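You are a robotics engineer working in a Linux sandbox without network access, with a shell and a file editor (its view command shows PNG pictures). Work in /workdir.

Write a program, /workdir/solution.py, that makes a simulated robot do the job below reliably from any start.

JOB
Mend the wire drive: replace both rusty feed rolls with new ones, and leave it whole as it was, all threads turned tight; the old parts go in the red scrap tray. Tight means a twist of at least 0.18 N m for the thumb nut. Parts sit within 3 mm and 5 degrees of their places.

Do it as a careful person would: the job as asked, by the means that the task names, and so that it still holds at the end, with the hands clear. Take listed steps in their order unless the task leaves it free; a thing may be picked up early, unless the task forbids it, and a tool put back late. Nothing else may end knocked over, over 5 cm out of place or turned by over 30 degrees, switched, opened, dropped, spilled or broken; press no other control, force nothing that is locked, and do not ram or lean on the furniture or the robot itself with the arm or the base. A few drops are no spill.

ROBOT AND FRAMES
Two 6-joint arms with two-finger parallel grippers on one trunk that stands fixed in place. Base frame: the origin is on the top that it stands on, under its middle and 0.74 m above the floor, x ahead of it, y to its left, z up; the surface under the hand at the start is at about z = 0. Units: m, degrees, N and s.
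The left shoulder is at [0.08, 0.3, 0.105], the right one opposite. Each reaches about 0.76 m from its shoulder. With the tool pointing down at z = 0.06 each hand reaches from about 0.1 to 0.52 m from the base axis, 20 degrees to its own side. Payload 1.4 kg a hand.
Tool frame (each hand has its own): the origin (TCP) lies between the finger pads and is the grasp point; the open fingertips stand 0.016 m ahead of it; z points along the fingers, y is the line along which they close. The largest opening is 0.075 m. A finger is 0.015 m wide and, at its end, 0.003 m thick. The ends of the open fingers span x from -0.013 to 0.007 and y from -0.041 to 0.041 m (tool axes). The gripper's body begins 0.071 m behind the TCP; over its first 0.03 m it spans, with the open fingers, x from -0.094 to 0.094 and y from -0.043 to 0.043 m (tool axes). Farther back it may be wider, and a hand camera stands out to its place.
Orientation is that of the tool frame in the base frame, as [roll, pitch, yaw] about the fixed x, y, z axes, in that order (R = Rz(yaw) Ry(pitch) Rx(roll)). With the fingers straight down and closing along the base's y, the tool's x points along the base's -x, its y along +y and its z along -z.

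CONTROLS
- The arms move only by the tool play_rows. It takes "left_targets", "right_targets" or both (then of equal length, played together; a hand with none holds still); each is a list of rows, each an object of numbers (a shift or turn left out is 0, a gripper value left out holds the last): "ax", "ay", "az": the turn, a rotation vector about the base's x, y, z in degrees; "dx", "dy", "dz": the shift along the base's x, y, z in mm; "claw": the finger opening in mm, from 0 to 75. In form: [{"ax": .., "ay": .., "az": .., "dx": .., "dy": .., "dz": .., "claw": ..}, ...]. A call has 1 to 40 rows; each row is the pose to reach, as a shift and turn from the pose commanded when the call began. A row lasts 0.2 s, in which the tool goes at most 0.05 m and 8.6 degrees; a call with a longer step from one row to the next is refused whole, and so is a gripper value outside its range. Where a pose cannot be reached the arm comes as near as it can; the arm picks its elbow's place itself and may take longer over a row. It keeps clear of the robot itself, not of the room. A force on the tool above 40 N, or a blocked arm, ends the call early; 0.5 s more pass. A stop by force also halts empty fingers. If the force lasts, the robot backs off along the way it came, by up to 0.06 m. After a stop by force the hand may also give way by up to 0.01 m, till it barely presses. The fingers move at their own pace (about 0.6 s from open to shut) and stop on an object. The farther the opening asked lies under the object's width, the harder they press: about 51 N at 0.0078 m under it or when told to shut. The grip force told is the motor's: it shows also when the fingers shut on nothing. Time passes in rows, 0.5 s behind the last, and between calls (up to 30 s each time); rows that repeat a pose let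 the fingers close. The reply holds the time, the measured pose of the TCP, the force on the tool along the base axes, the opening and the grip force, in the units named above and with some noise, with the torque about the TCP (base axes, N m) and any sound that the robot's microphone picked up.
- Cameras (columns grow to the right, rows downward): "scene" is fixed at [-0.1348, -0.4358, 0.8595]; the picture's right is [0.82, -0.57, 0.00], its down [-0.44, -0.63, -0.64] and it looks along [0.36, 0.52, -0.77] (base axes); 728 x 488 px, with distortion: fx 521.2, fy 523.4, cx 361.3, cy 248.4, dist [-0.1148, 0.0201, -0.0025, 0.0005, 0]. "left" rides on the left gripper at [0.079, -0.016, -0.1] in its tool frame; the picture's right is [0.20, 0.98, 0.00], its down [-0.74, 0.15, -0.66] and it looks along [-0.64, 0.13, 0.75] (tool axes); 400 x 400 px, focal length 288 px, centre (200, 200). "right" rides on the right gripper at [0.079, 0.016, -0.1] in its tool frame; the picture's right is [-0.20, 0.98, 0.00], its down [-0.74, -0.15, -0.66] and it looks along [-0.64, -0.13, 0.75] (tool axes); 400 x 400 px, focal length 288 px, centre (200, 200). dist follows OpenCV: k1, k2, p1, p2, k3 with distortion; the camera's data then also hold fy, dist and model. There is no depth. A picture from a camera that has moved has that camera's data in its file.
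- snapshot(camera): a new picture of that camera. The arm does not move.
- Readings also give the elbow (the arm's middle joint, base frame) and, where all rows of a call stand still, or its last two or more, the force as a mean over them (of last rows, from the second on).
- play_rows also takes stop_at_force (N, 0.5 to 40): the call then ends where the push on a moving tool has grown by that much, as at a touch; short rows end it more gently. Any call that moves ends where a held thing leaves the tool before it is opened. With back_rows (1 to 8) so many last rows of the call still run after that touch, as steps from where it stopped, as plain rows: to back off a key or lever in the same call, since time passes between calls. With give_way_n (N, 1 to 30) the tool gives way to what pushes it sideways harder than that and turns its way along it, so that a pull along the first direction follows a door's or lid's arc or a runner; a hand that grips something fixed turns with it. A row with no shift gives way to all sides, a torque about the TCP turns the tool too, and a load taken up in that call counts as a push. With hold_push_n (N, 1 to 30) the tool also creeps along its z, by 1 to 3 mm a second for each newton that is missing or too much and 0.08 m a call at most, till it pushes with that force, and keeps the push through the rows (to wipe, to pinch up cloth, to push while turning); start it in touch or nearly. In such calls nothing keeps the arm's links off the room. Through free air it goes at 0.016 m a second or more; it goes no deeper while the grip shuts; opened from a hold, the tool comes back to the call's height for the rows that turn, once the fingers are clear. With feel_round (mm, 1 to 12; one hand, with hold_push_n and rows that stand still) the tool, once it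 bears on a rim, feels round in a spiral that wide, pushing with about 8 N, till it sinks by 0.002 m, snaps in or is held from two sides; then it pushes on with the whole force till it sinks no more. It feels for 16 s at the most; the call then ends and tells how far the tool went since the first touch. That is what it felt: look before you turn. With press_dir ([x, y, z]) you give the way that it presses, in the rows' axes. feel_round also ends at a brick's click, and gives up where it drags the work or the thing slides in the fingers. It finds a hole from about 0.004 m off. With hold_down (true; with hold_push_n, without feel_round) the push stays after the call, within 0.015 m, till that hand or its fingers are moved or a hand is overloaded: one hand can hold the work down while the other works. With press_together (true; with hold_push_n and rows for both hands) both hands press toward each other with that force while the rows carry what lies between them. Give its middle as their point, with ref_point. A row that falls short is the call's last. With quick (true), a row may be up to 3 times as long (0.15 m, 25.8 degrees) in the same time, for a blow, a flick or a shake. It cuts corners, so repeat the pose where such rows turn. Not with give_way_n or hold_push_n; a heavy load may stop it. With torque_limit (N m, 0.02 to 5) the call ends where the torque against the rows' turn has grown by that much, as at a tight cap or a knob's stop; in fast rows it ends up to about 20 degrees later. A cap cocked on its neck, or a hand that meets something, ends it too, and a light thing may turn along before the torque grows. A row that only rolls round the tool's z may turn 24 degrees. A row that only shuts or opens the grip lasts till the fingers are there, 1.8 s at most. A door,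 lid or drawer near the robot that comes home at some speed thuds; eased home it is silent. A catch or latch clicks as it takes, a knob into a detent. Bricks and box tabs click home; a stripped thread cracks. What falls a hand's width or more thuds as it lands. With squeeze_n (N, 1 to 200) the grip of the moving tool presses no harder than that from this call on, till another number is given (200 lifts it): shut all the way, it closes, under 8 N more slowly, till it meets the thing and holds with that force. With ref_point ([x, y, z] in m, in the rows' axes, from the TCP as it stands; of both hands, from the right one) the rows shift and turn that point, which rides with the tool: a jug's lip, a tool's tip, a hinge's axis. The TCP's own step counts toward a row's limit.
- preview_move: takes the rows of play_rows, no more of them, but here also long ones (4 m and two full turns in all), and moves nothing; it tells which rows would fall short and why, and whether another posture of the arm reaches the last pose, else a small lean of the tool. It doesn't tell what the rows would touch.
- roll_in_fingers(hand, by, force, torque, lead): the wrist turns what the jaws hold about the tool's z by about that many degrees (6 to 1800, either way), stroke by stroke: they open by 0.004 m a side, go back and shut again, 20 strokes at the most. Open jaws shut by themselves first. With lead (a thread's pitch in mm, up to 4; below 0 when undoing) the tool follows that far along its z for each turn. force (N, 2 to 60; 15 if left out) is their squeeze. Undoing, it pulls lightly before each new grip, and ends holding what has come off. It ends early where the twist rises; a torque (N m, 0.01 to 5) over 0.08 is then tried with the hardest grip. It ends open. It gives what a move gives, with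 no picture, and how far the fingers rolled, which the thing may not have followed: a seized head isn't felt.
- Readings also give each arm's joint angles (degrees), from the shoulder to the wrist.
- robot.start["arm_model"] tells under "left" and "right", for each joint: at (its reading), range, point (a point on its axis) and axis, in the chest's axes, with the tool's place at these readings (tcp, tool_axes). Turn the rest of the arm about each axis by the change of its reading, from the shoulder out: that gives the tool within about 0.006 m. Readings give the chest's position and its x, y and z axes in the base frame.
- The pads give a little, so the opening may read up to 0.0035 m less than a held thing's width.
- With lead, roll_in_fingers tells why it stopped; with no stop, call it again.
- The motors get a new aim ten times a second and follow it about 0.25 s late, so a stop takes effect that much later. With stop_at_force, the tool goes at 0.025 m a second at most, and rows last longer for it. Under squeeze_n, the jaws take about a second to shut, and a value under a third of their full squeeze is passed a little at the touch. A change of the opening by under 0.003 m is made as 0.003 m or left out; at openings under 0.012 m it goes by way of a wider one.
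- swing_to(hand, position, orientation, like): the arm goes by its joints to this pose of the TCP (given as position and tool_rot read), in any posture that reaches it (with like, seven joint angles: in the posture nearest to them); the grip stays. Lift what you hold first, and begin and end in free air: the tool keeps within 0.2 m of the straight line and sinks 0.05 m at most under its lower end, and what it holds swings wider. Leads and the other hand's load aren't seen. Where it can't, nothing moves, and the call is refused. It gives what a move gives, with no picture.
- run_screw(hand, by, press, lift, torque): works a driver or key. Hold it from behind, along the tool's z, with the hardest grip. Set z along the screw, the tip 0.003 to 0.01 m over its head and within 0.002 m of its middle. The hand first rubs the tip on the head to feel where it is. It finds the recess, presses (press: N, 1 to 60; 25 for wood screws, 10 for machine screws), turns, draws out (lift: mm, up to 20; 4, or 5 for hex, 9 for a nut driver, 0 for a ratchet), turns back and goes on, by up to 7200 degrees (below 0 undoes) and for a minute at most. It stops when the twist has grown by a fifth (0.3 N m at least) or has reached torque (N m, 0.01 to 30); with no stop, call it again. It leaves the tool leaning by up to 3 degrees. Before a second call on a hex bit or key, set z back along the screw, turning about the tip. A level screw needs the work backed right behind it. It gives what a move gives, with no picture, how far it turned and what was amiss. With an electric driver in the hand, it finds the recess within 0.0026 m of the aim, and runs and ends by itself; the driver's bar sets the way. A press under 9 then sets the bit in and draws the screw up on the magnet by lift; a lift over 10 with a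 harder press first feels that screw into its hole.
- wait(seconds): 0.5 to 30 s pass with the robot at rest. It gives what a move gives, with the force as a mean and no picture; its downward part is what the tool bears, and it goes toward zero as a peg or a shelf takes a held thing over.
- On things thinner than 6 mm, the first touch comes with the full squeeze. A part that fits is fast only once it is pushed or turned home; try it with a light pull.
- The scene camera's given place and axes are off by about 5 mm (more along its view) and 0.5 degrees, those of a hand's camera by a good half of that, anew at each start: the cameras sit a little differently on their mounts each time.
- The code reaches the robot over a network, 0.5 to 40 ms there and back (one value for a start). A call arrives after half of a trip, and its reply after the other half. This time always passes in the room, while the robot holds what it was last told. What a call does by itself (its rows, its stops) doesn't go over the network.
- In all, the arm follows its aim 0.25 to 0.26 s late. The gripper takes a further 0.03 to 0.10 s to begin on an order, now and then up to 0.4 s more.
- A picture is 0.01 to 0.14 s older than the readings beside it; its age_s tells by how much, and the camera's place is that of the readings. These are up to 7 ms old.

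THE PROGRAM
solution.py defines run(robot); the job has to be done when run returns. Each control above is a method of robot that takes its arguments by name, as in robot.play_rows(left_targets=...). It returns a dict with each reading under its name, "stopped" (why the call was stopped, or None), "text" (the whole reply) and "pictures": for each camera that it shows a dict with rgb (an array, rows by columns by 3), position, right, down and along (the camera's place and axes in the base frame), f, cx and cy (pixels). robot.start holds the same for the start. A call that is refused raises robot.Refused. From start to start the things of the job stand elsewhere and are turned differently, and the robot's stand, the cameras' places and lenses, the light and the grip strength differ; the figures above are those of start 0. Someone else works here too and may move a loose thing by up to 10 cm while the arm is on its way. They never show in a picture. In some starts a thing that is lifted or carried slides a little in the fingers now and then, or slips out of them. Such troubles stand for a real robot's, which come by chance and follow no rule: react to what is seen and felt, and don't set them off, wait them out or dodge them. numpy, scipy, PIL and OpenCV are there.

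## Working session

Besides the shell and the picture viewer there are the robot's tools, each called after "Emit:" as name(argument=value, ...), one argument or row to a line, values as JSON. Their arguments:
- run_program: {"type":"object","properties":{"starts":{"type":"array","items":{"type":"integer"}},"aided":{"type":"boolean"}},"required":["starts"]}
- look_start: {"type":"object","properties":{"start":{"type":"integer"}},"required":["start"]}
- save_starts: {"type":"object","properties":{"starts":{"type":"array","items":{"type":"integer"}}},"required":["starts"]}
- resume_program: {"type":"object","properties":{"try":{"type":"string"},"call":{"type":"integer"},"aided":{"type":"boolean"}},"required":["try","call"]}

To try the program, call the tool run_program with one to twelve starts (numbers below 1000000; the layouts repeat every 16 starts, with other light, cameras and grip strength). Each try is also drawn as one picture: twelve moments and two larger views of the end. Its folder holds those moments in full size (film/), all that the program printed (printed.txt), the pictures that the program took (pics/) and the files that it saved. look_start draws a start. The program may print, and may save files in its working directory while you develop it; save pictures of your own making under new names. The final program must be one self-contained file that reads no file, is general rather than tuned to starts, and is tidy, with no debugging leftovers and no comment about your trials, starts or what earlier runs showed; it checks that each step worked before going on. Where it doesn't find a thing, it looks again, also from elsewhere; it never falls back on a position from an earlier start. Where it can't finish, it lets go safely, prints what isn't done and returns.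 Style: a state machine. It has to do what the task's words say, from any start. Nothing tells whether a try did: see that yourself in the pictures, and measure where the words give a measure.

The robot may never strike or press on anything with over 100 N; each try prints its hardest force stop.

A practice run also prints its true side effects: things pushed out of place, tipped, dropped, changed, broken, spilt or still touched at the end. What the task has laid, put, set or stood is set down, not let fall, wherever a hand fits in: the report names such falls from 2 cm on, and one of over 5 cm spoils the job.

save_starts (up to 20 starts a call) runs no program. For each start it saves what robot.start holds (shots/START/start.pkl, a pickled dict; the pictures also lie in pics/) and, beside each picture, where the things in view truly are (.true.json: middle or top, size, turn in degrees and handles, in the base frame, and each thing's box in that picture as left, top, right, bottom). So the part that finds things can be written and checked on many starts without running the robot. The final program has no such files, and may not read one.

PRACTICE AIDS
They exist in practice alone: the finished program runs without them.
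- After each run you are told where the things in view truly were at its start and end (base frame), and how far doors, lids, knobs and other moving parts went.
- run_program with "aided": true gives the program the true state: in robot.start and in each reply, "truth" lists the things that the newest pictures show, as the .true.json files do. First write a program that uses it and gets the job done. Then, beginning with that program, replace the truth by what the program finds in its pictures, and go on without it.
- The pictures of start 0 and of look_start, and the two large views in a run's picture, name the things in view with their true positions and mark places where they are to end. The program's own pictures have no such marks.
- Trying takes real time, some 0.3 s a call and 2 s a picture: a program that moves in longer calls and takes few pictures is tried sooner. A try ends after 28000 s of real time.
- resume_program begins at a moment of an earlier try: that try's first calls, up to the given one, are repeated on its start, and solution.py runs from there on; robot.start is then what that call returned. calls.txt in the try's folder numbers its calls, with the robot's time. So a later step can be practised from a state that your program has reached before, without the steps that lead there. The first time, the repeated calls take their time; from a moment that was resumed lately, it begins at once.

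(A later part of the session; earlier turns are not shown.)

```bash
cd /workdir && cat src/40_arm.py src/45_plan.py
```

```text
# ---------------------------------------------------------------------------
# The arms
# ---------------------------------------------------------------------------

class Trouble(Exception):
    """A step did not work; the job looks at the state of things and goes on from there."""


class Chain:
    """An arm's kinematics, for many postures at once.  The elbow is kept from stretching out."""

    STRAIGHTEST = np.radians(34)

    def __init__(self, model, chest):
        self.used = [i for i, (low, high) in enumerate(model["range"]) if high > low]
        self.home = np.radians(model["at"])[self.used]
        self.limits = np.radians(model["range"])[self.used].T
        self.limits[0, 2] = max(self.limits[0, 2], self.STRAIGHTEST)
        self.points = apply(chest, np.array(model["point"])[self.used])
        self.axes = unit(np.array(model["axis"])[self.used]) @ chest[:3, :3].T
        self.tool = chest @ pose(model["tcp"], Rotation.from_matrix(np.transpose(model["tool_axes"])).as_matrix())

    def forward(self, postures):
        """The tool poses, and for each joint the motion that it gives to the base's origin."""
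        T = np.tile(np.eye(4), (len(postures), 1, 1))
        twists = np.zeros((len(postures), 6, len(self.used)))
        for i, (point, axis) in enumerate(zip(self.points, self.axes)):
            twists[:, 3:, i] = T[:, :3, :3] @ axis
            twists[:, :3, i] = np.cross(T[:, :3, :3] @ point + T[:, :3, 3], twists[:, 3:, i])
            step = np.tile(np.eye(4), (len(postures), 1, 1))
            step[:, :3, :3] = turn(np.outer(postures[:, i] - self.home[i], axis))
            step[:, :3, 3] = point - step[:, :3, :3] @ point
            T = T @ step
        return T @ self.tool, twists

    def solve(self, goals, seed, limits):
        """The postures nearest to the goals, place before direction, and by how much they miss (m)."""
        postures = np.clip(np.broadcast_to(seed, (len(goals), len(self.used))), *limits)
        for weight in [0.2] * 14 + [0.02] * 8:
            T, twists = self.forward(postures)
            error = np.c_[goals[:, :3, 3] - T[:, :3, 3],
                          weight * rotvec(goals[:, :3, :3] @ T[:, :3, :3].transpose(0, 2, 1))]
            miss = np.linalg.norm(error * ([1] * 3 + [0.1 / weight] * 3), axis=1)
            if miss.max() < 1e-5:
                break
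            J = np.concatenate([twists[:, :3] + np.cross(twists[:, 3:], T[:, :3, 3:], axis=1),
                                weight * twists[:, 3:]], axis=1)
            pull = np.einsum("nij,ni->nj", J, error)
            stuck = (postures <= limits[0]) & (pull < 0) | (postures >= limits[1]) & (pull > 0)
            J = J * ~stuck[:, None]
            step = np.linalg.solve(J.transpose(0, 2, 1) @ J + (0.02 * weight) ** 2 * np.eye(J.shape[2]),
                                   (pull * ~stuck)[..., None])[..., 0]
            step /= np.maximum(1, np.abs(step).max(1, keepdims=True) / 0.5)
            postures = np.clip(postures + step, *limits)
        return postures, miss


def between(a, b, shift_step, turn_step=7.0):
    """The poses after a, up to b, on the straight way."""
    shift, spin = b[:3, 3] - a[:3, 3], rotvec(b[:3, :3] @ a[:3, :3].T)
    n = int(max(1, np.ceil(np.linalg.norm(shift) / shift_step), np.ceil(np.degrees(np.linalg.norm(spin)) / turn_step)))
    return [pose(a[:3, 3] + k / n * shift, turn(k / n * spin) @ a[:3, :3]) for k in range(1, n + 1)]


class Arm:
    """One arm.  Its poses are true ones: the motors' readings with the joints' errors taken out."""

    def __init__(self, robot, side):
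        start = robot.start
        self.robot, self.side = robot, side
        self.model = start["arm_model"][side]
        self.chest = pose(start["chest position"], np.transpose(start["chest axes"]))
        self.drawn = Chain(self.model, self.chest)
        self.calibrate(np.zeros(6), np.zeros(3))
        self.mount = nominal_mount(side)
        self.held, self.grip = None, None
        self.sees_drive = False
        self.heard = set()
        self.take_in(start)
        self.forget_aim()

    def calibrate(self, offsets, foot_shift):
        self.offsets = offsets
        self.chain = Chain(self.model, shifted(self.chest, foot_shift))
        self.foot = flat(self.chain.points[0])

    def take_in(self, reply):
        self.reply = reply
        rpy = reply[self.side + "_tool_rot"]
        self.reading = pose(reply[self.side + "_position"], Rotation.from_euler("xyz", rpy, degrees=True).as_matrix())
        told = np.radians(reply[self.side + "_joint angles"])[self.chain.used]
        self.joints = self.drawn.solve(self.reading[None], told, [told - 0.1, told + 0.1])[0][0]
        self.width = reply[self.side + "_width"]
        self.force, self.torque = np.array(reply[self.side + "_contact_force"]), np.array(reply[self.side + "_torque"])
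        for line in reply["text"].splitlines():
            if line.startswith("heard"):
                self.heard.update(re.findall("[a-z]+", line))

    def forget_aim(self):
        self.aim, self.wanted, self.trim = self.reading, self.joints, np.zeros(6)

    @property
    def posture(self):
        return self.joints + self.offsets

    @property
    def pose(self):
        return self.chain.forward(self.posture[None])[0][0]

    @property
    def goal(self):
        """Where the tool was last sent."""
        return self.chain.forward((self.wanted + self.offsets)[None])[0][0]

    @property
    def lag(self):
        return self.pose[:3, 3] - self.goal[:3, 3]

    @property
    def camera(self):
        return self.pose @ self.mount

    def solve(self, goals, seed=None, spare=1.0):
        limits = self.chain.limits + self.offsets + np.radians([[spare], [-spare]])
        return self.chain.solve(np.asarray(goals), self.wanted + self.offsets if seed is None else seed, limits)

    def play(self, postures, claw=None, **options):
        """Moves through the postures, with the fingers going to the opening claw.  Only a torque_limit may stop it."""
        wanted = np.asarray(postures) - self.offsets
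        aims = [pose(T[:3, 3] + self.trim[:3], turn(self.trim[3:]) @ T[:3, :3]) for T in self.drawn.forward(wanted)[0]]
        steps = [T for a, b in zip([self.aim] + aims, aims) for T in between(a, b, 0.048, 24 if "quick" in options else 8.4)]
        for first in range(0, len(steps), 40):
            rows = []
            for T in steps[first:first + 40]:
                move = np.r_[(T[:3, 3] - self.aim[:3, 3]) / MM, np.degrees(rotvec(T[:3, :3] @ self.aim[:3, :3].T))]
                rows.append(dict(zip(("dx", "dy", "dz", "ax", "ay", "az"), move.tolist())))
                if claw is not None:
                    rows[-1]["claw"] = float(claw / MM)
            self.take_in(self.robot.play_rows(**{self.side + "_targets": rows}, **options))
            self.aim = T
            if self.reply["stopped"]:
                self.forget_aim()
                if "torque_limit" in options and "torque" in self.reply["stopped"]:
                    return
                raise Trouble(self.reply["stopped"])
            if "out of reach" in self.reply["text"]:
                self.forget_aim()
                raise Trouble("the %s hand fell short on its way" % self.side)
        self.wanted = wanted[-1]
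        if self.held and not self.holds(self.held.kind):
            raise Trouble("the %s has slipped from the fingers" % self.held.kind.name)

    def holds(self, kind):
        return kind.width - 5 * MM < self.width < kind.width + 3 * MM

    def follow(self, goals, seeds=None, **options):
        """Moves through tool poses.  At the end of its reach the tool leans, but it keeps to their places."""
        postures = self.solve(goals, seeds)[0]
        reached = self.chain.forward(postures)[0]
        jumps = np.abs(np.diff(postures, axis=0, prepend=[self.wanted + self.offsets]))
        if np.abs(reached - goals)[:, :3, 3].max() > 4 * MM or jumps.max() > np.radians(30):
            raise Trouble("the %s arm can't follow that way" % self.side)
        self.play(postures, **options)

    def line(self, goal, step=0.02, **options):
        self.follow(between(self.goal, goal, step), **options)

    def shift(self, shift, step=0.01, **options):
        self.line(shifted(self.goal, shift), step, **options)

    def rise(self, height):
        """Goes up by that height, or as far as the arm reaches."""
        goals = np.array(between(self.goal, shifted(self.goal, height * UP), 0.01))
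        postures = self.solve(goals, spare=2.0)[0]
        reached = np.abs(self.chain.forward(postures)[0] - goals)[:, :3, 3].max(1) < 4 * MM
        self.play([self.wanted + self.offsets, *postures[np.logical_and.accumulate(reached)]])

    def upright(self, point, yaw):
        """The tool's pose with the fingers straight down at a point; yaw counts from the line from the foot."""
        return pose(point, downward(heading(point - self.foot) + yaw)) @ pose(-PINCH)

    def yaw_of(self, T):
        return wrap(heading(-T[:3, 0]) - heading(apply(T, PINCH) - self.foot))

    def twist(self, yaw, lead=0.0, step=15.0, **options):
        """Turns the upright tool about its fingertips to that yaw, following a thread of that lead."""
        point, first = apply(self.goal, PINCH), self.yaw_of(self.goal)
        yaws = np.linspace(first, yaw, int(abs(yaw - first) / step) + 2)[1:]
        goals = [self.upright(point + lead * (y - first) / 360 * UP, y) for y in yaws]
        self.follow(goals, self.chain.home, **options, **({"quick": True} if step > 8 else {}))

    def stay(self, rows=1, **options):
        self.play([self.wanted + self.offsets] * rows, **options)

    def relax(self):
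        """Takes the aim back to where the tool is, so that it no longer presses."""
        self.play([self.posture])

    def correct(self, level, upright):
        """Aims beyond the goal by what the soft joints lack.  False if that is within the given bounds."""
        error = np.r_[-self.lag, rotvec(self.goal[:3, :3] @ self.pose[:3, :3].T)]
        error[2] *= abs(error[2]) > upright
        if not error[2] and max(np.linalg.norm(error[:2]), 0.05 * np.linalg.norm(error[3:])) < level:
            return False
        most = np.r_[[12 * MM] * 3, np.radians([3] * 3)]
        self.trim = np.clip(self.trim + 0.8 * error, -most, most)
        return True

    def steady(self, level, upright=2 * MM, tries=5):
        for _ in range(tries):
            if not self.correct(level, upright):
                return
            self.stay()

    def picture(self):
        picture = Picture(self.robot.snapshot(camera=self.side)["pictures"][self.side])
        mask_gripper(picture, self.mount, self.width)
        return picture


class Calibration:
    """A Kalman filter for the drive's pose and for each arm's errors.

    An arm's errors are those of its joints, with a lasting part and a part that
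    fades as the arm moves on, and a shift of its foot.
    """

    LASTING = np.radians([1.0, 2.0, 2.0, 3.5, 2.5, 2.5])
    FADING = np.radians([0.15, 0.2, 0.25, 0.35, 0.3, 0.3])
    FOOT = np.array([12.0, 8.0, 4.0]) * MM

    def __init__(self, arms):
        self.arms = arms
        self.drive = None
        self.errors = np.zeros((len(arms), 15))
        self.cov = np.diag(np.r_[np.zeros(6), np.tile(np.r_[self.LASTING, self.FADING, self.FOOT], len(arms))] ** 2)
        self.last = [arm.joints for arm in arms]

    def suppose(self, drive, cov):
        self.drive = drive
        self.cov[:6], self.cov[:, :6] = 0, 0
        self.cov[:6, :6] = cov

    def fade(self, arm):
        k = self.arms.index(arm)
        fading = np.arange(6) + 15 * k + 12
        keep = 0.98 * np.exp(-np.linalg.norm(arm.joints - self.last[k]) / np.radians(80))
        self.last[k] = arm.joints
        self.errors[k, 6:12] *= keep
        self.cov[fading] *= keep
        self.cov[:, fading] *= keep
        self.cov[fading, fading] += (1 - keep ** 2) * self.FADING ** 2
        self.hand_out()

    def expect(self, arm):
        """The drive's pose in the arm's camera, its covariance, and how it hangs on the state."""
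        first = 6 + 15 * self.arms.index(arm)
        twists = arm.chain.forward(arm.posture[None])[1][0]
        H = np.zeros((6, len(self.cov)))
        H[:, :6] = np.eye(6)
        H[:, first:first + 15] = -twist_map(inv(self.drive)) @ np.c_[twists, twists, np.eye(6, 3)]
        return inv(arm.camera) @ self.drive, H @ self.cov @ H.T, H

    def learn(self, arm, fit):
        before = np.zeros(len(self.cov))
        for _ in range(3):
            guess, cov, H = self.expect(arm)
            gain = self.cov @ H.T @ np.linalg.solve(np.eye(6) + fit.info @ cov, fit.info)
            change = gain @ (unsmall(inv(guess) @ fit.T) + H @ before)
            self.drive = self.drive @ small((change - before)[:6])
            self.errors += (change - before)[6:].reshape(self.errors.shape)
            before = change
            self.hand_out()
        self.cov = self.cov - gain @ H @ self.cov
        self.cov = (self.cov + self.cov.T) / 2

    def hand_out(self):
        for arm, errors in zip(self.arms, self.errors):
            arm.calibrate(errors[:6] + errors[6:12], errors[12:])


# ---------------------------------------------------------------------------
# Planning
# ---------------------------------------------------------------------------

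def clearance(poses, hull, obstacles):
    """For each tool pose: the least room left beyond what is needed, and how cramped it is."""
    points = apply_all(poses, hull)
    needed = 0.06 * np.maximum(np.linalg.norm(hull - PINCH, axis=1) - 0.025, 0)
    least, cramped = np.ones(len(poses)), np.zeros(len(poses))
    low, high = points.min((0, 1)), points.max((0, 1))
    for solid in obstacles:
        middle = solid.frame[:3, 3]
        near = np.linalg.norm(solid.size) + 0.06
        if gap(np.clip(middle, low, high), middle) < near and low[2] < middle[2] + near:
            room = solid.distance(points) - needed
            least = np.minimum(least, room.min(1))
            cramped += np.exp(-np.maximum(room, -0.01) / (0.003 + needed)).max(1) ** 2
    return least, np.sqrt(cramped)


def rate(arm, goals, hull, obstacles, margin=0.0):
    """The cost of each tool pose as a place to work and to rise from (inf if it won't do)."""
    goals = np.asarray(goals)
    postures, miss = arm.solve(goals, arm.chain.home)
    cost = np.full(len(goals), np.inf)
    fits = np.flatnonzero(miss < 0.3 * MM)
    if len(fits):
        goals, postures = goals[fits], postures[fits]
        raised_miss = arm.solve(goals + np.pad(0.035 * UP[:, None], ((0, 1), (3, 0))), postures)[1]
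        room, cramped = clearance(goals, hull, obstacles)
        joints = np.degrees(postures - arm.offsets)
        spare = np.minimum(joints - np.degrees(arm.chain.limits[0]), np.degrees(arm.chain.limits[1]) - joints)
        strain = (np.exp(-spare / 4).sum(1) + (np.maximum(joints[:, 2] - 90, 0) / 55) ** 4
                  + ((joints[:, 4] - 90) / 100) ** 2 + (joints[:, 5] / 200) ** 2)
        reach = np.linalg.norm((goals[:, :3, 3] - arm.foot)[:, :2], axis=1)
        total = 4 * cramped + strain + raised_miss / 0.007 + (reach / 0.45) ** 4
        cost[fits] = np.where((room > margin) & (raised_miss < 17 * MM), total, np.inf)
    return cost


def swing(a, b):
    n = int(np.ceil(np.degrees(np.abs(b - a).max()) / 6)) + 1
    return np.linspace(a, b, n + 1)[1:]


def find_way(arm, start, end, hull, obstacles):
    """Postures that lead from start to end: up, round by the joints, and down.  None if there is no room."""
    ends = arm.chain.forward(np.array([start, end]))[0]

    def climb(k, height):
        rise = max(0.0, height - ends[k][2, 3])
        seed = (start, end)[k]
        return np.vstack([seed, arm.solve(between(ends[k], shifted(ends[k], rise * UP), 0.02), seed, 4.0)[0]])

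    best = (np.inf, None)
    allowed = min(0.0, clearance(ends, hull, obstacles)[0].min() - 2 * MM)
    for height in (0.0, 0.07, 0.11, 0.15, 0.18, 0.21, 0.24):
        up, down = climb(0, height), climb(1, height)[::-1]
        turned = np.r_[up[-1, :5], down[0, 5]], np.r_[down[0, :5], up[-1, 5]]
        for via in (None,) + turned:
            across = swing(up[-1], down[0]) if via is None else np.vstack([swing(up[-1], via), swing(via, down[0])])
            way = np.vstack([up[1:], across, down[1:]])
            poses = arm.chain.forward(way)[0]
            room = clearance(poses, hull, obstacles)[0]
            travel = np.linalg.norm(np.diff(poses[:, :2, 3], axis=0, prepend=ends[:1, :2, 3]), axis=1)
            travel += 0.1 * np.abs(np.diff(way[:, 5], prepend=start[5]))
            cost = 0.002 * len(way) + 30 * travel @ np.exp(-np.maximum(room, -0.02) / 0.008)
            if room.min() > allowed and cost < best[0]:
                best = (cost, way)
    return best[1]
```

```bash
cd /workdir && cat src/50_world.py
```

```text
# ---------------------------------------------------------------------------
# What is known of the workplace
# ---------------------------------------------------------------------------

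class Thing:
    """A thing sits on one of its seats, lies loose (at T), is held by an arm, or is missing."""

    def __init__(self, kind, seat=None):
        self.kind, self.seat, self.T = kind, seat, None
        self.rise = 0.0
        self.last_seen = None
        self.tried = []
        self.in_view = False
        self.fast = seat is not None

    @property
    def on_drive(self):
        return shifted(self.kind.seats[self.seat], max(self.rise, 0.0) * UP)


class Cell:
    """The arms and the things, kept up to date by every picture of a hand camera."""

    def __init__(self, robot):
        self.robot = robot
        self.arms = [Arm(robot, side) for side in ("left", "right")]
        self.calibration = Calibration(self.arms)
        self.things = [Thing(kind, seat) for kind in (GUARD, NUT, OLD_ROLL) for seat in range(len(kind.seats))]
        self.things += [Thing(kind) for kind in (NEW_ROLL, NEW_ROLL, TRAY, BOARD)]
        self.glimpses = []

    @property
    def drive(self):
        return self.calibration.drive

    @property
    def furniture(self):
        return MAST + [disc(*arm.foot[:2] / MM, 50, 0, 350, BLACK) for arm in self.arms]

    def all(self, *kinds):
        return [thing for thing in self.things if thing.kind in kinds]

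    def pose_of(self, thing):
        for arm in self.arms:
            if arm.held is thing:
                return arm.pose @ inv(arm.grip)
        if thing.seat is not None and self.drive is not None:
            return self.drive @ thing.on_drive
        return thing.T

    def resting(self, thing):
        """The thing's pose, raised out of whatever it seems to be sunk into."""
        T = self.pose_of(thing)
        if thing.seat is not None:
            return T
        if thing.kind.radius > 0.03:
            T = pose(T[:3, 3], turn_z(heading(T[:3, 0])))
        under = [s for other in self.all(TRAY, BOARD) if other is not thing and other.T is not None
                 for s in placed(other.kind.solids, other.T)]
        support = 0.02 - cast(under + [BENCH], flat(T[:3, 3]) + 0.02 * UP, -UP[None])[0][0]
        return shifted(T, max(0.0, min(support, 0.013) - T[2, 3], -apply(T, thing.kind.hull)[:, 2].min()) * UP)

    def missing(self, *kinds):
        return [thing for thing in self.all(*kinds) if self.pose_of(thing) is None]

    def solids(self, but=(), drive=True):
        solids = placed(DRIVE, self.drive) if drive and self.drive is not None else []
        for thing in self.things:
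            if thing not in but and self.pose_of(thing) is not None:
                solids += placed(thing.kind.solids, self.pose_of(thing))
        return solids

    def obstacles(self, but=()):
        """Till the drive is found, the whole bench is taken to be as high as the drive."""
        bench = BENCH if self.drive is not None else BENCH.moved(pose(0.155 * UP))
        return self.solids([*but] + [arm.held for arm in self.arms]) + self.furniture + [bench]

    def behind(self, points):
        """How far points reach into the room behind the drive, which is not surveyed and so is shunned."""
        x, y, z = np.moveaxis(points - (self.drive[:3, 3] if self.drive is not None else [0.2, 0, 0]), -1, 0)
        return np.maximum(np.minimum(x - 0.4 * z - 0.16, 0.38 - np.abs(y)).max(-1), 0)

    def rate(self, arm, goals, opening, but=(), margin=0.0):
        """The cost of tool poses among all that is known."""
        goals, hull = np.asarray(goals), hand_hull(arm.mount, opening)
        return rate(arm, goals, hull, self.obstacles(but), margin) + self.behind(apply_all(goals, hull)) / 0.02

    # Pictures

    def visible(self, arm, picture, points, but=()):
        """Which of the points the picture shows, unhidden and from near enough."""
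        camera = arm.camera
        seen = apply(inv(camera), points)
        depth = cast(self.solids(but), camera[:3, 3], points - camera[:3, 3])[0]
        near = (seen[:, 2] > 0.03) & (np.linalg.norm(seen, axis=1) < 0.45)
        return picture.shows(picture.project(seen)) & near & (depth > 0.98)

    def fit(self, arm, picture, solids, T, cov, others, searches=1):
        """Fits solids that are thought to lie at T; the others may hide them."""
        to_camera = inv(arm.camera)
        hiding = [s for s in placed(others, to_camera, 0.0)
                  if np.linalg.norm(s.frame[:2, 3]) - s.frame[2, 3] < 1.5 * np.linalg.norm(s.size)]
        FITS[:] = [(solids, to_camera @ T, cov, hiding, searches)]  # DBG
        return fit_pose(picture, solids, to_camera @ T, cov, hiding, searches)

    def look(self, arm):
        """Takes a picture and brings everything in it up to date."""
        picture = arm.picture()
        self.calibration.fade(arm)
        if self.drive is None:
            self.notice_drive(arm, picture)
        if self.drive is not None:
            if arm.held:
                self.measure_grip(arm, picture)
            self.measure_drive(arm, picture)
            for thing in self.things:
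                if thing.T is not None:
                    self.follow(arm, picture, thing)
            for kind in (GUARD, TRAY, BOARD, NEW_ROLL, OLD_ROLL, NUT):
                if self.missing(kind):
                    self.notice(arm, picture, kind)
        return picture

    def assembly(self):
        seated = [thing for thing in self.things if thing.seat is not None]
        return seated, DRIVE + [s for t in seated for s in placed(t.kind.solids, t.on_drive)]

    def notice_drive(self, arm, picture):
        solids = self.assembly()[1]
        top = pose((GUARD_SEAT * MM + GUARD.top) * UP)
        for T in patches(picture, arm.camera, GUARD, top[2, 3])[:2]:
            guesses = [pose(flat(T[:3, 3]), T[:3, :3] @ turn_z(flip)) for flip in (0, 180)]
            fit = max((self.fit(arm, picture, solids, guess, spread(12, 5, top), [], 3) for guess in guesses),
                      key=lambda f: f.count)
            note("notice drive", T[:3, 3] / MM, "%.2f %.0f" % (fit.agreement, fit.count))  # DBG
            if fit.agreement > 0.68 and fit.count > 150:
                seen = arm.camera @ fit.T
                self.calibration.suppose(pose(flat(seen[:3, 3]), turn_z(heading(seen[:3, 0]))),
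                                         spread(np.array([100, 100, 1.5]), np.array([0.1, 0.1, 20])))
                self.calibration.learn(arm, fit)
                return
            self.glimpses.append((GUARD, apply(T, GUARD.top * UP)))

    def measure_drive(self, arm, picture):
        seated, solids = self.assembly()
        arm.sees_drive = False
        marks = np.array([s.frame[:3, 3] for s in placed(solids, self.drive)])
        if self.visible(arm, picture, marks + 0.03 * UP, self.things).sum() < 4:
            return
        cov = self.calibration.expect(arm)[1] + spread(1, 0.3, inv(self.drive) @ arm.pose)
        fit = self.fit(arm, picture, solids, self.drive, cov, self.solids(seated, drive=False),
                       3 if np.trace(cov[3:, 3:]) > np.radians(2) ** 2 else 1)
        before = inv(self.drive) @ arm.pose  # DBG
        if fit.agreement > 0.6 and fit.count > 40:
            self.calibration.learn(arm, fit)
            arm.sees_drive = True
        note("drive %.2f %.0f" % (fit.agreement, fit.count), "jump", mmdeg(unsmall(inv(before) @ inv(self.drive) @ arm.pose)))  # DBG
        keep(arm, picture, "drive", solids, fit)  # DBG

    def measure_grip(self, arm, picture):
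        thing = arm.held
        cov = spread(np.array([3, 0.7, 3]), np.array([1.5, 6, 2]), arm.grip @ pose(PINCH))
        fit = self.fit(arm, picture, thing.kind.solids, self.pose_of(thing), cov, self.solids([thing]))
        thing.in_view = fit.agreement > 0.55
        note("grip %.2f %.0f" % (fit.agreement, fit.count), mmdeg(unsmall(inv(arm.grip @ pose(PINCH)) @ arm.grip @ arm.mount @ fit.T @ arm.grip @ pose(PINCH))))  # DBG
        keep(arm, picture, "grip", thing.kind.solids, fit)  # DBG
        if thing.in_view:
            arm.grip = inv(arm.mount @ fit.T)

    def locate(self, arm, picture, thing, T, doubt):
        """The thing's pose near T, or None.  It lies level unless the picture clearly says otherwise."""
        kind, others = thing.kind, self.solids([thing])
        level = pose(T[:3, 3], turn_z(heading(T[:3, 0])))
        middle = pose(kind.top / 2 * UP)
        shift = np.array([doubt, doubt, 6])
        best = self.fit(arm, picture, kind.solids, level, spread(shift, np.array([1, 1, 5]), middle), others, 2)
        if kind.radius < 0.03:
            for guess in (T, arm.camera @ best.T):
                fit = self.fit(arm, picture, kind.solids, guess, spread(shift, np.array([15, 15, 1]), middle), others)
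                if fit.agreement > best.agreement + 0.05 and angle_between((arm.camera @ fit.T)[:3, 2], UP) > 7:
                    best = fit
        note("locate", kind.name, "%.2f %.0f" % (best.agreement, best.count), against_truth(self, kind, arm.camera @ best.T))  # DBG
        keep(arm, picture, kind.name, kind.solids, best)  # DBG
        return arm.camera @ best.T if best.agreement > (0.6 if thing.T is None else 0.55) and best.count > 10 else None

    def follow(self, arm, picture, thing):
        """Measures a loose thing anew.  It counts as missing if its place is in plain view and bare."""
        points = apply(thing.T, thing.kind.hull)
        shown = self.visible(arm, picture, points + 2 * MM * UP, [thing]).mean()
        T = self.locate(arm, picture, thing, thing.T, 8) if shown > 0.4 else None
        thing.in_view = T is not None
        if thing.in_view:
            thing.T = T
        elif shown > 0.8 and np.linalg.norm(thing.T[:3, 3] - arm.camera[:3, 3]) < 0.3:
            thing.last_seen, thing.T = thing.T, None

    def is_new(self, kind, point):
        """Whether a thing seen there is neither a known one nor a part of the robot."""
        known = [self.pose_of(thing) for thing in self.all(kind)]
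        return (all(T is None or gap(T[:3, 3], point) > 1.5 * kind.radius for T in known)
                and all(s.distance(point + 0.01 * UP) > 0 for s in self.furniture))

    def notice(self, arm, picture, kind):
        for T in patches(picture, arm.camera, kind, kind.top)[:4]:
            missing, top = self.missing(kind), apply(T, kind.top * UP)
            if missing and self.is_new(kind, T[:3, 3]) and self.visible(arm, picture, top[None], self.all(TRAY, BOARD))[0]:
                if kind is GUARD and T[:3, 0] @ missing[0].last_seen[:3, 0] < 0:
                    T = T @ pose(axes=turn_z(180))
                T = self.locate(arm, picture, missing[0], T, 10)
                if T is None:
                    self.glimpses.append((kind, top))
                elif self.is_new(kind, T[:3, 3]):
                    missing[0].T, missing[0].in_view = T, True

    def overview(self, kind, height):
        """Where the scene camera shows something of the kind's colour and size."""
        picture = Picture(self.robot.snapshot(camera="scene")["pictures"]["scene"])
        return [apply(T, kind.top * UP) for T in patches(picture, picture.given, kind, height)[:4]]
```

```bash
cd /workdir && cat src/55_hands.py
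```

```text
# ---------------------------------------------------------------------------
# Moving about, searching, taking and setting down
# ---------------------------------------------------------------------------

GRID = np.array([(x, y, 0.0) for x in np.arange(0.06, 0.53, 0.04) for y in np.arange(-0.6, 0.61, 0.04)])
OPEN = 0.075
SQUEEZE = 50


class Hands:
    """Works with one arm at a time; the other rests aside."""

    def __init__(self, cell):
        self.cell = cell
        self.working = None

    def rest_pose(self, arm):
        yaw = 45 * np.sign(arm.foot[1])
        return pose(arm.foot + turn_z(yaw) @ [0.28, 0, 0.22], downward(yaw, 20))

    def rest(self):
        if self.working:
            self.travel(self.working, self.rest_pose(self.working))
        self.working = None

    def travel(self, arm, goal, opening=None):
        if self.working is not arm:
            self.rest()
        self.working = arm
        arm.forget_aim()
        hull = hand_hull(arm.mount, max(arm.width, opening or 0))
        if arm.held:
            hull = np.vstack([hull, apply(inv(arm.grip), arm.held.kind.hull)])
        end, aside = arm.solve([goal, self.rest_pose(arm)], arm.chain.home)[0]
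        for stops in ([arm.posture, end], [arm.posture, aside, end]):
            legs = [find_way(arm, a, b, hull, self.cell.obstacles()) for a, b in zip(stops, stops[1:])]
            if all(leg is not None for leg in legs):
                return arm.play(np.vstack(legs), claw=opening)
        raise Trouble("there is no free way for the %s hand" % arm.side)

    # Searching

    def view(self, point, arms=None, but=(), side=None):
        """Looks at a point, toward the heading side if one is given.  Gives the arm and its picture."""
        best = (np.inf, None, None)
        for arm in arms or self.cell.arms:
            goals, costs = [], []
            for yaw, lean, distance in itertools.product(range(0, 360, 20), (-15, 0, 15, 30), (0.2, 0.25, 0.32)):
                axes = downward(yaw, lean)
                ray = axes @ arm.mount[:3, :3] @ unit(np.array([0, -0.3, 1]))
                goals.append(pose(point - distance * ray - axes @ arm.mount[:3, 3], axes))
                costs.append(8 * distance + lean / 40 + (0 if side is None else abs(wrap(yaw - side)) / 20))
            goals = np.array(goals)
            eyes = (goals @ arm.mount)[:, :3, 3]
            hidden = cast(self.cell.solids(but), point + 0.01 * UP, eyes - point)[0] < 1
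            costs = np.array(costs) + 5 * hidden + 0.5 * (arm is not self.working)
            costs += self.cell.rate(arm, goals, OPEN, margin=0.02) + np.where(goals[:, 2, 3] < 0.075, np.inf, 0)
            if costs.min() < best[0]:
                best = (costs.min(), arm, goals[costs.argmin()])
        if best[1] is None:
            return None, None
        self.travel(best[1], best[2], None if best[1].held else OPEN)
        return best[1], self.cell.look(best[1])

    def search(self, kind, height, near, is_found):
        """Looks wherever the kind's colour has shown, then all over the bench from the point near outward."""
        cell = self.cell
        self.rest()
        hints, tried = cell.overview(kind, height), []
        unseen = np.array(sorted(GRID + height * UP, key=lambda point: gap(point, near)))
        unseen = unseen[np.all([s.distance(unseen) > 0 for s in cell.obstacles()[:-1]], axis=0)]
        cell.glimpses = []
        while len(unseen):
            hints = [point for seen, point in cell.glimpses if seen is kind] + hints
            hints = [p for p in hints if cell.is_new(kind, p) and all(gap(p, q) > 0.02 for q in tried)]
            cell.glimpses = []
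            point, unseen = (hints[0], unseen) if hints else (unseen[0], unseen[1:])
            tried.append(point)
            note("search", kind.name, point / MM, len(hints), len(unseen))  # DBG
            arm, picture = self.view(point)
            if is_found():
                return
            if arm and len(unseen):
                around = [[dx, dy, 0] for dx in (-0.02, 0.02) for dy in (-0.02, 0.02)]
                unseen = unseen[~np.all([cell.visible(arm, picture, unseen + d) for d in around], axis=0)]
        raise Trouble("the %s is nowhere to be seen" % kind.name)

    # Taking

    def choose_grip(self, thing, use):
        """The best arm and grip for a thing; use(arm, lean) is the cost of what it is taken for.

        Grips from which the camera can't see the thing, and those tried in vain, are shunned.
        """
        cell, kind, T = self.cell, thing.kind, self.cell.resting(thing)
        top = apply(T, (kind.hull[:, 2].max() + 1 * MM) * UP)
        best = (np.inf, None, None)
        for arm, lean in itertools.product(cell.arms, kind.leans):
            later = use(arm, lean)
            if later < best[0]:
                grips = np.array([grasp(kind, yaw, lean) for yaw in kind.yaws])
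                goals = T @ grips
                costs = later + abs(lean - 10) / 50 + cell.rate(arm, goals, kind.opening, [thing])
                costs += 3 * (cast(cell.solids([thing]), top, (goals @ arm.mount)[:, :3, 3] + 0.03 * UP - top)[0] < 1)
                for hand, goal in thing.tried:
                    costs += 4 * (hand is arm) * np.exp(-np.linalg.norm((goals - goal) * [1.5, 1.5, 1.5, 30], axis=(1, 2)) ** 2)
                if costs.min() < best[0]:
                    best = (costs.min(), arm, grips[costs.argmin()])
                    chosen = (arm.side, lean, kind.yaws[costs.argmin()])  # DBG
        note("grip for", kind.name, best[0], best[1] and chosen)  # DBG
        return best[1:]

    def hover(self, arm, where, height, tolerance):
        """Brings the tool to that height over where(), looking and correcting till it is there."""
        for _ in range(5):
            arm.line(shifted(where(), height * UP))
            arm.steady(tolerance / 2)
            self.cell.look(arm)
            error = where()[:3, 3] + height * UP - arm.pose[:3, 3]
            note("hover error", error / MM, angle_between(where()[:3, 2], arm.pose[:3, 2]))  # DBG
            if np.linalg.norm(error * [1, 1, 0.5]) < tolerance:
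                return
        if np.linalg.norm(error * [1, 1, 0.5]) > 2 * tolerance:
            raise Trouble("the %s hand does not get to its place" % arm.side)

    def reach_for(self, thing, arm, grip):
        """Brings the open fingers round a thing."""
        cell, kind = self.cell, thing.kind
        first = cell.pose_of(thing)
        thing.tried.append((arm, first @ grip))

        def where():
            T = cell.pose_of(thing)
            if T is None or gap(T[:3, 3], first[:3, 3]) > 0.015:
                raise Trouble("the %s is not where it was" % kind.name)
            if kind is not GUARD:
                T = pose(T[:3, 3], turn_between(first[:3, 2], T[:3, 2]) @ first[:3, :3])
            return T @ grip

        clear = kind.hull[:, 2].max() - kind.tips_at + 6 * MM
        stops = np.array([shifted(first @ grip, (clear + more) * UP) for more in np.arange(0.025, 0.15, 0.01)])
        room = clearance(stops, hand_hull(arm.mount, OPEN), cell.obstacles([thing]))[0]
        self.travel(arm, stops[np.minimum(room, 6 * MM).argmax()], OPEN)
        cell.look(arm)
        goal = shifted(where(), cell.resting(thing)[:3, 3] - cell.pose_of(thing)[:3, 3])
        if not (thing.in_view if thing.seat is None else arm.sees_drive):
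            raise Trouble("the %s can't be made out" % kind.name)
        if clearance(goal[None], hand_hull(arm.mount, kind.opening), cell.obstacles([thing]))[0][0] < -1 * MM:
            raise Trouble("there is less room round the %s than it seemed" % kind.name)
        arm.stay(claw=kind.opening)
        self.hover(arm, where, clear, 1.5 * MM)
        arm.line(where(), 0.008)
        note("down lag", arm.lag / MM)  # DBG
        arm.steady(1 * MM, 1 * MM, 3)
        note("down lag then", arm.lag / MM)  # DBG
        if arm.lag[2] > 4 * MM:
            raise Trouble("the fingers do not get down beside the %s" % kind.name)

    def close_on(self, arm, thing):
        arm.stay(claw=0, squeeze_n=SQUEEZE)
        arm.stay(2)
        if not arm.holds(thing.kind):
            note("width", arm.width)  # DBG
            raise Trouble("the fingers did not get the %s" % thing.kind.name)

    def comes_off(self, arm):
        """Pulls lightly on the gripped part.  If it stays, the pull is taken off again."""
        level = arm.pose[2, 3]
        arm.shift(9 * MM * UP)
        note("pull from z %.1f" % (level / MM), "rose %.1f" % ((arm.pose[2, 3] - level) / MM), "lag", arm.lag / MM, arm.width)  # DBG
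        if arm.pose[2, 3] - level > 2.5 * MM:
            return True
        arm.shift(-9 * MM * UP)
        return False

    def lift(self, arm, thing, height, grip):
        """Lifts the gripped thing straight up.  A round thing's frame is turned to face the hand."""
        yaw = min(thing.kind.yaws, key=lambda yaw: abs(wrap(heading(grip[:3, 1]) - 90 - yaw)))
        arm.held, arm.grip = thing, pose(axes=turn_z(-yaw)) @ grip
        thing.seat, thing.T, thing.fast, thing.rise, thing.tried = None, None, False, 0.0, []
        arm.shift(height * UP, 0.004)
        note("lifted lag", arm.lag / MM, arm.width)  # DBG
        self.cell.look(arm)

    def take(self, thing, use):
        """Takes a thing with a grip that suits its use.  If none does, it is first laid where one will."""
        for _ in range(3):
            arm, grip = self.choose_grip(thing, use)
            direct = arm is not None
            if not direct:
                arm, grip = self.choose_grip(thing, lambda arm, lean: 0.0)
            if arm is None:
                break
            self.reach_for(thing, arm, grip)
            self.close_on(arm, thing)
            height = thing.kind.entry + 0.025 if thing.seat is not None else 0.03
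            self.lift(arm, thing, height, inv(self.cell.pose_of(thing)) @ arm.pose)
            if direct:
                return arm
            self.park(arm, use)
            if thing.T is None:
                break
        raise Trouble("no hand can get at the %s" % thing.kind.name)

    def back_off(self, arm):
        """Draws the hand up out of trouble, with its part if it still has that and the part comes free."""
        cell, thing = self.cell, arm.held
        T, arm.held = thing and cell.pose_of(thing), None
        arm.relax()
        if thing:
            arm.stay(3, claw=0)
            seats = [k for k, seat in enumerate(thing.kind.seats)
                     if np.linalg.norm((cell.drive @ seat - T)[:3, 3] * [1, 1, 0.4]) < 6 * MM]
            if not arm.holds(thing.kind):
                thing.last_seen = T
            elif seats and not self.comes_off(arm):
                thing.seat, thing.rise = seats[0], T[2, 3] - (cell.drive @ thing.kind.seats[seats[0]])[2, 3]
            else:
                arm.held = thing
        if not arm.held:
            arm.stay(claw=min(arm.width + 14 * MM, OPEN))
        arm.rise(np.clip(0.2 - arm.pose[2, 3], 0.0, 0.04))
        cell.look(arm)

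    # Setting down

    def placing(self, arm, kind, grip, T, but=(), yaws=None):
        """The cost of the best turn in which a thing can be brought to T, and that turn."""
        turns = [pose(axes=turn_z(yaw)) for yaw in yaws or kind.yaws]
        costs = self.cell.rate(arm, [T @ Z @ grip for Z in turns], kind.opening, but)
        return costs.min(), turns[costs.argmin()]

    def lower(self, arm, depth, press=3 * MM, step=3 * MM):
        """Goes down till the tool trails its aim by press more than in free air.  False if it met nothing."""
        floor, free = arm.pose[2, 3] - depth, np.inf
        while arm.pose[2, 3] > floor:
            arm.shift(-step * UP)
            note("lower z %.1f" % (arm.pose[2, 3] / MM), "lag", arm.lag / MM, "F", arm.reply[arm.side + "_contact_force"])  # DBG
            free = min(free, arm.lag[2])
            if arm.lag[2] - free > press:
                return True
            if arm.lag[2] - free < 1 * MM:
                arm.correct(0.5 * MM, np.inf)
        return False

    def open_up(self, arm, kind):
        arm.stay(claw=kind.opening)
        arm.rise(kind.hull[:, 2].max() - kind.tips_at + 0.015)

    def let_go(self, arm, seat=None):
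        """Takes the pressure off, opens the fingers and draws them up."""
        thing, T = arm.held, self.cell.pose_of(arm.held)
        arm.relax()
        thing.seat, thing.T = seat, T if seat is None else None
        arm.held = None
        self.open_up(arm, thing.kind)

    def set_down(self, arm, where):
        """Sets the held thing down at the pose where()."""
        self.travel(arm, shifted(where() @ arm.grip, 0.04 * UP))
        self.cell.look(arm)
        arm.line(shifted(where() @ arm.grip, 0.01 * UP))
        arm.steady(2 * MM)
        if not self.lower(arm, 0.025):
            raise Trouble("there is nothing to set the %s on" % arm.held.kind.name)
        note("set down at", self.cell.pose_of(arm.held)[:3, 3] / MM)  # DBG
        self.let_go(arm)
        self.cell.look(arm)

    def free_places(self, arm, kind):
        """Poses on the bench where a thing would lie free, x away from the arm, and the cost of each."""
        cell = self.cell
        spots = np.vstack([GRID, GRID + [0.02, 0.02, 0]])
        places = np.array([pose(spot, turn_z(heading(spot - arm.foot) + off))
                           for spot in spots if gap(spot, arm.foot) < 0.55 for off in (-70, -35, 0, 35, 70)])
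        points = apply_all(places, kind.outline)
        room = np.min([s.distance(points).min(1) for s in cell.obstacles()[:-1]], axis=0)
        inside = np.minimum(0.6 - np.abs(points[..., 1]), np.minimum(points[..., 0] - 0.1, 0.5 - points[..., 0])).min(1)
        free = (room > 0.012) & (inside > 0) & (cell.behind(points) == 0)
        return places[free], 4 * np.exp(-room[free] / 0.035) + np.exp(-inside[free] / 0.04)

    def park(self, arm, use):
        """Sets the held thing down on a free spot from where it can be taken for its use."""
        cell, kind = self.cell, arm.held.kind
        places, costs = self.free_places(arm, kind)
        costs += cell.rate(arm, places @ arm.grip, kind.opening, margin=-3 * MM)
        fetchers = [(hand, lean, use(hand, lean)) for hand, lean in itertools.product(cell.arms, kind.leans)]
        fetchers = [fetcher for fetcher in fetchers if fetcher[2] < np.inf]
        reach = [np.linalg.norm(places[:, :3, 3] - hand.foot, axis=1) for hand, _, _ in fetchers]
        best = np.argsort(costs + (np.min(reach + [np.ones(len(places))], axis=0) / 0.4) ** 6)[:200]
        places, costs, fetching = places[best], costs[best], np.full(len(best), np.inf)
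        for hand, lean, later in fetchers:
            turns = [0 if hand is arm or kind is GUARD else heading(T[:3, 3] - hand.foot) - heading(T[:3, 0])
                     for T in places]
            goals = [T @ grasp(kind, yaw, lean) for T, yaw in zip(places, turns)]
            fetching = np.minimum(fetching, later + cell.rate(hand, goals, kind.opening))
        costs += fetching
        if costs.min(initial=np.inf) == np.inf:
            raise Trouble("there is no free spot for the %s" % kind.name)
        place = places[costs.argmin()]
        note("park", kind.name, place[:3, 3] / MM, heading(place[:3, 0]), costs.min())  # DBG

        def where():
            if min(s.distance(apply(place, kind.outline)).min() for s in cell.obstacles()[:-1]) < 4 * MM:
                raise Trouble("the spot for the %s is not free" % kind.name)
            return place

        self.set_down(arm, where)
```

```bash
cd /workdir && cat src/58_fit.py
```

```text
# ---------------------------------------------------------------------------
# Work on the drive
# ---------------------------------------------------------------------------

PITCH = 1.25 * MM
THREAD = 6 * MM
# The hardest push on the guard (N), and how far beyond it the soft arm may be sent for that.
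HARDEST, FARTHEST = 34.0, 0.1
CLICKS = {"snap", "click"}
# The twist of a nut (N m, beyond the wrist's friction): the one aimed at, and the least that will do.
FIRM, TIGHT = 0.36, 0.27


class Fitter(Hands):
    """Puts parts on their seats and turns the nuts."""

    def seating(self, kind, seat):
        """The cost of each way to grip a part that is to go on that seat."""
        T = self.cell.drive @ kind.seats[seat]
        but = [thing for thing in self.cell.all(kind) if thing.seat == seat]
        if kind is NUT:
            turner = self.stroke(seat)[0]
            return lambda arm, lean: 0.0 if arm is turner and not lean else np.inf
        return lambda arm, lean: self.placing(arm, kind, grasp(kind, 0, lean), T, but)[0]

    def line_up(self, arm, seat, yaws=None):
        """Brings the held part just over its pin.  Gives where(), the tool's pose with the part seated."""
        cell, kind = self.cell, arm.held.kind
        Z = self.placing(arm, kind, arm.grip, cell.drive @ kind.seats[seat], yaws=yaws)[1]

        def where():
            return cell.drive @ kind.seats[seat] @ Z @ arm.grip

        self.travel(arm, shifted(where(), (kind.entry + 0.025) * UP))
        cell.look(arm)
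        if not (arm.sees_drive and arm.held.in_view):
            raise Trouble("the %s can't be made out beside its seat" % kind.name)
        self.hover(arm, where, kind.entry + 4 * MM, 0.8 * MM)
        return where

    def rub(self, arm, radius, spin):
        """Moves the tool round a small level circle, and turns it to and fro by spin."""
        start = arm.goal
        axis = apply(start, PINCH)
        arm.follow([shifted(turned_about(start, axis, turn_z(spin * np.sin(np.radians(a)))), turn_z(1.25 * a) @ [radius, 0, 0])
                    for a in range(30, 361, 30)] + [start])

    def slide_on(self, arm, where):
        """Lowers the held part down its pin, rubbing it round where it catches.  True if it gets to its seat."""
        kind = arm.held.kind
        near = 4 * MM if kind is GUARD else 1.2 * MM
        self.lower(arm, 0.04, 5 * MM, 2 * MM)
        for radius in np.array([2, 3, 3, 4, 5]) * MM:
            note("left", (arm.pose[:3, 3] - where()[:3, 3]) / MM)  # DBG
            if arm.pose[2, 3] - where()[2, 3] < near:
                break
            begun = arm.pose[2, 3] - where()[2, 3] < kind.entry - 4 * MM
            arm.shift((arm.lag[2] - (11 if begun else 6) * MM) * UP)
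            self.rub(arm, radius, 1.5 if kind is GUARD else 8)
            if arm.lag[2] < (9 if begun else 4.5) * MM:
                arm.relax()
                self.lower(arm, 0.04, 5 * MM, 2 * MM)
            self.cell.look(arm)
        return arm.pose[2, 3] - where()[2, 3] < near

    def put_on(self, arm, seat):
        """Puts the held roll or guard on its seat."""
        thing = arm.held
        for _ in range(3):
            where = self.line_up(arm, seat)
            arm.heard.clear()
            if self.slide_on(arm, where):
                self.let_go(arm, seat)
                thing.fast = thing.kind is not GUARD or bool(arm.heard & CLICKS)
                self.cell.look(arm)
                return
            arm.relax()
            arm.rise(where()[2, 3] + thing.kind.entry + 0.012 - arm.pose[2, 3])
        raise Trouble("the %s does not go down on its seat" % thing.kind.name)

    def press_home(self, guard, off_centre):
        """Presses on the guard's handle with the shut fingertips, ever harder.  True once the latch is heard."""
        cell = self.cell
        spot = np.array([0, off_centre, GUARD.hull[:, 2].max()])
        options = [(arm, touch(spot, yaw, lean))
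                   for arm in cell.arms for yaw in range(-60, 61, 20) for lean in (0, 10, 20, 30)]
        costs = [cell.rate(arm, [cell.pose_of(guard) @ T], 0.0, [guard])[0] + angle_between(T[:3, 2], -UP) / 30
                 + 0.5 * (arm is not self.working) for arm, T in options]
        arm, T = options[int(np.argmin(costs))]
        note("press with", arm.side, min(costs), angle_between(T[:3, 2], -UP), heading(-T[:3, 0]))  # DBG

        def where():
            return cell.pose_of(guard) @ T

        self.travel(arm, shifted(where(), 0.025 * UP), OPEN)
        cell.look(arm)
        arm.stay(claw=0, squeeze_n=SQUEEZE)
        self.hover(arm, where, 8 * MM, 1.5 * MM)
        arm.heard.clear()
        while (not arm.heard & CLICKS and arm.force[2] < HARDEST and arm.lag[2] < FARTHEST
               and arm.pose[2, 3] > where()[2, 3] - 0.012):
            arm.shift(-3.5 * MM * UP)
            note("press", (arm.pose[:3, 3] - where()[:3, 3]) / MM, "lag", arm.lag / MM, arm.reply[arm.side + "_contact_force"], arm.torque)  # DBG
        note("snapped", arm.heard, arm.lag / MM)  # DBG
        arm.relax()
        arm.rise(0.025)
        return bool(arm.heard & CLICKS)

    # Nuts

    def stroke(self, seat):
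        """The arm that turns the nut on that seat, and its yaws at the clockwise and the other end."""
        point = apply(self.cell.drive @ NUT.seats[seat] @ grasp(NUT, 0, 0), PINCH) + THREAD * UP
        yaws, options = np.arange(-100, 101, 5), []
        for arm in self.cell.arms:
            miss = arm.solve([arm.upright(point, yaw) for yaw in yaws], arm.chain.home)[1]
            for first, last in itertools.combinations(range(len(yaws)), 2):
                cost = miss[first:last + 1].max() / 0.003 + 100 / (yaws[last] - yaws[first]) + gap(arm.foot, point)
                options.append((cost, arm, yaws[first], yaws[last]))
        return min(options, key=lambda option: option[0])[1:]

    def on_seat(self, arm, seat, yaw):
        """An arm's yaw at a nut's seat, as a turn in the frame of that seat."""
        T = self.cell.drive @ NUT.seats[seat]
        return heading(T[:3, 3] - arm.foot) + yaw - heading(T[:3, 0])

    def turn_back(self, arm, yaw):
        """Opens the fingers and turns the wrist back, centring it on the stud as the last stroke felt it."""
        arm.shift(0.4 * flat(arm.lag), claw=NUT.opening)
        arm.twist(yaw)
        arm.steady(1 * MM, 1 * MM, 3)

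    def unscrew(self, nut):
        """Undoes the nut stroke by stroke, till it follows a light pull.  It ends in the hand."""
        arm, low, high = self.stroke(nut.seat)
        note("stroke", arm.side, low, high)  # DBG
        self.reach_for(nut, arm, grasp(NUT, self.on_seat(arm, nut.seat, low), 0))
        nut.fast = False
        for _ in range(8 * 360 // (high - low)):
            self.close_on(arm, nut)
            arm.twist(high, PITCH)
            nut.rise = min(THREAD, nut.rise + PITCH * (high - low) / 360)
            if self.comes_off(arm):
                self.lift(arm, nut, 0.02, grasp(NUT, 0, 0))
                return arm
            self.turn_back(arm, low)
        raise Trouble("a thumb nut does not come off")

    def screw_on(self, arm, seat):
        """Starts the held nut on its thread; a light pull tells whether it has caught."""
        nut = arm.held
        _, low, high = self.stroke(seat)
        for _ in range(3):
            self.line_up(arm, seat, [self.on_seat(arm, seat, high)])
            self.lower(arm, 0.012, 4 * MM, 2 * MM)
            arm.twist(low, PITCH, torque_limit=0.25)
            arm.relax()
            if not self.comes_off(arm):
                self.let_go(arm, seat)
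                nut.rise = THREAD - PITCH * (high - low) / 360
                return
            arm.shift(0.015 * UP)
        raise Trouble("a thumb nut does not catch its thread")

    def twist_on(self, arm, low, friction):
        """Turns the gripped nut on in small steps.  Gives the greatest twist felt at two steps running."""
        twists, borne = [0.0], 0.0
        nut_truth(arm)  # DBG
        while len(twists) < 24 and borne < FIRM and arm.yaw_of(arm.goal) > low + 3:
            arm.twist(arm.yaw_of(arm.goal) - 3, PITCH, 3)
            twists.append(arm.torque[2] - friction)
            borne = max(borne, min(twists[-2:]))
        note("twists", (np.array(twists) * 100).astype(int), "friction %.2f" % friction)  # DBG
        nut_truth(arm)  # DBG
        return borne

    def tighten(self, nut):
        """Runs the nut down stroke by stroke, and turns it on till the wrist feels a firm twist."""
        arm, low, high = self.stroke(nut.seat)
        self.reach_for(nut, arm, grasp(NUT, self.on_seat(arm, nut.seat, high), 0))
        arm.twist(high - 6, step=3)
        frictions = [arm.torque[2]]
        for _ in range(9 * 360 // (high - low)):
            self.close_on(arm, nut)
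            first = arm.yaw_of(arm.pose)
            arm.twist(low, PITCH * (nut.rise > 0), torque_limit=0.25)
            nut.rise -= PITCH * (first - arm.yaw_of(arm.pose)) / 360
            note("down stroke rise %.1f" % (nut.rise / MM), "lag", arm.lag / MM, arm.torque, arm.width)  # DBG
            if not arm.reply["stopped"]:
                frictions.append(arm.torque[2])
            elif self.twist_on(arm, low, np.median(frictions)) > TIGHT:
                arm.relax()
                self.open_up(arm, NUT)
                if nut.rise > THREAD / 2:
                    self.unscrew(nut)
                    raise Trouble("a thumb nut jammed on its thread")
                nut.rise, nut.fast = 0.0, True
                return
            self.turn_back(arm, high)
        raise Trouble("a thumb nut does not come tight")
```

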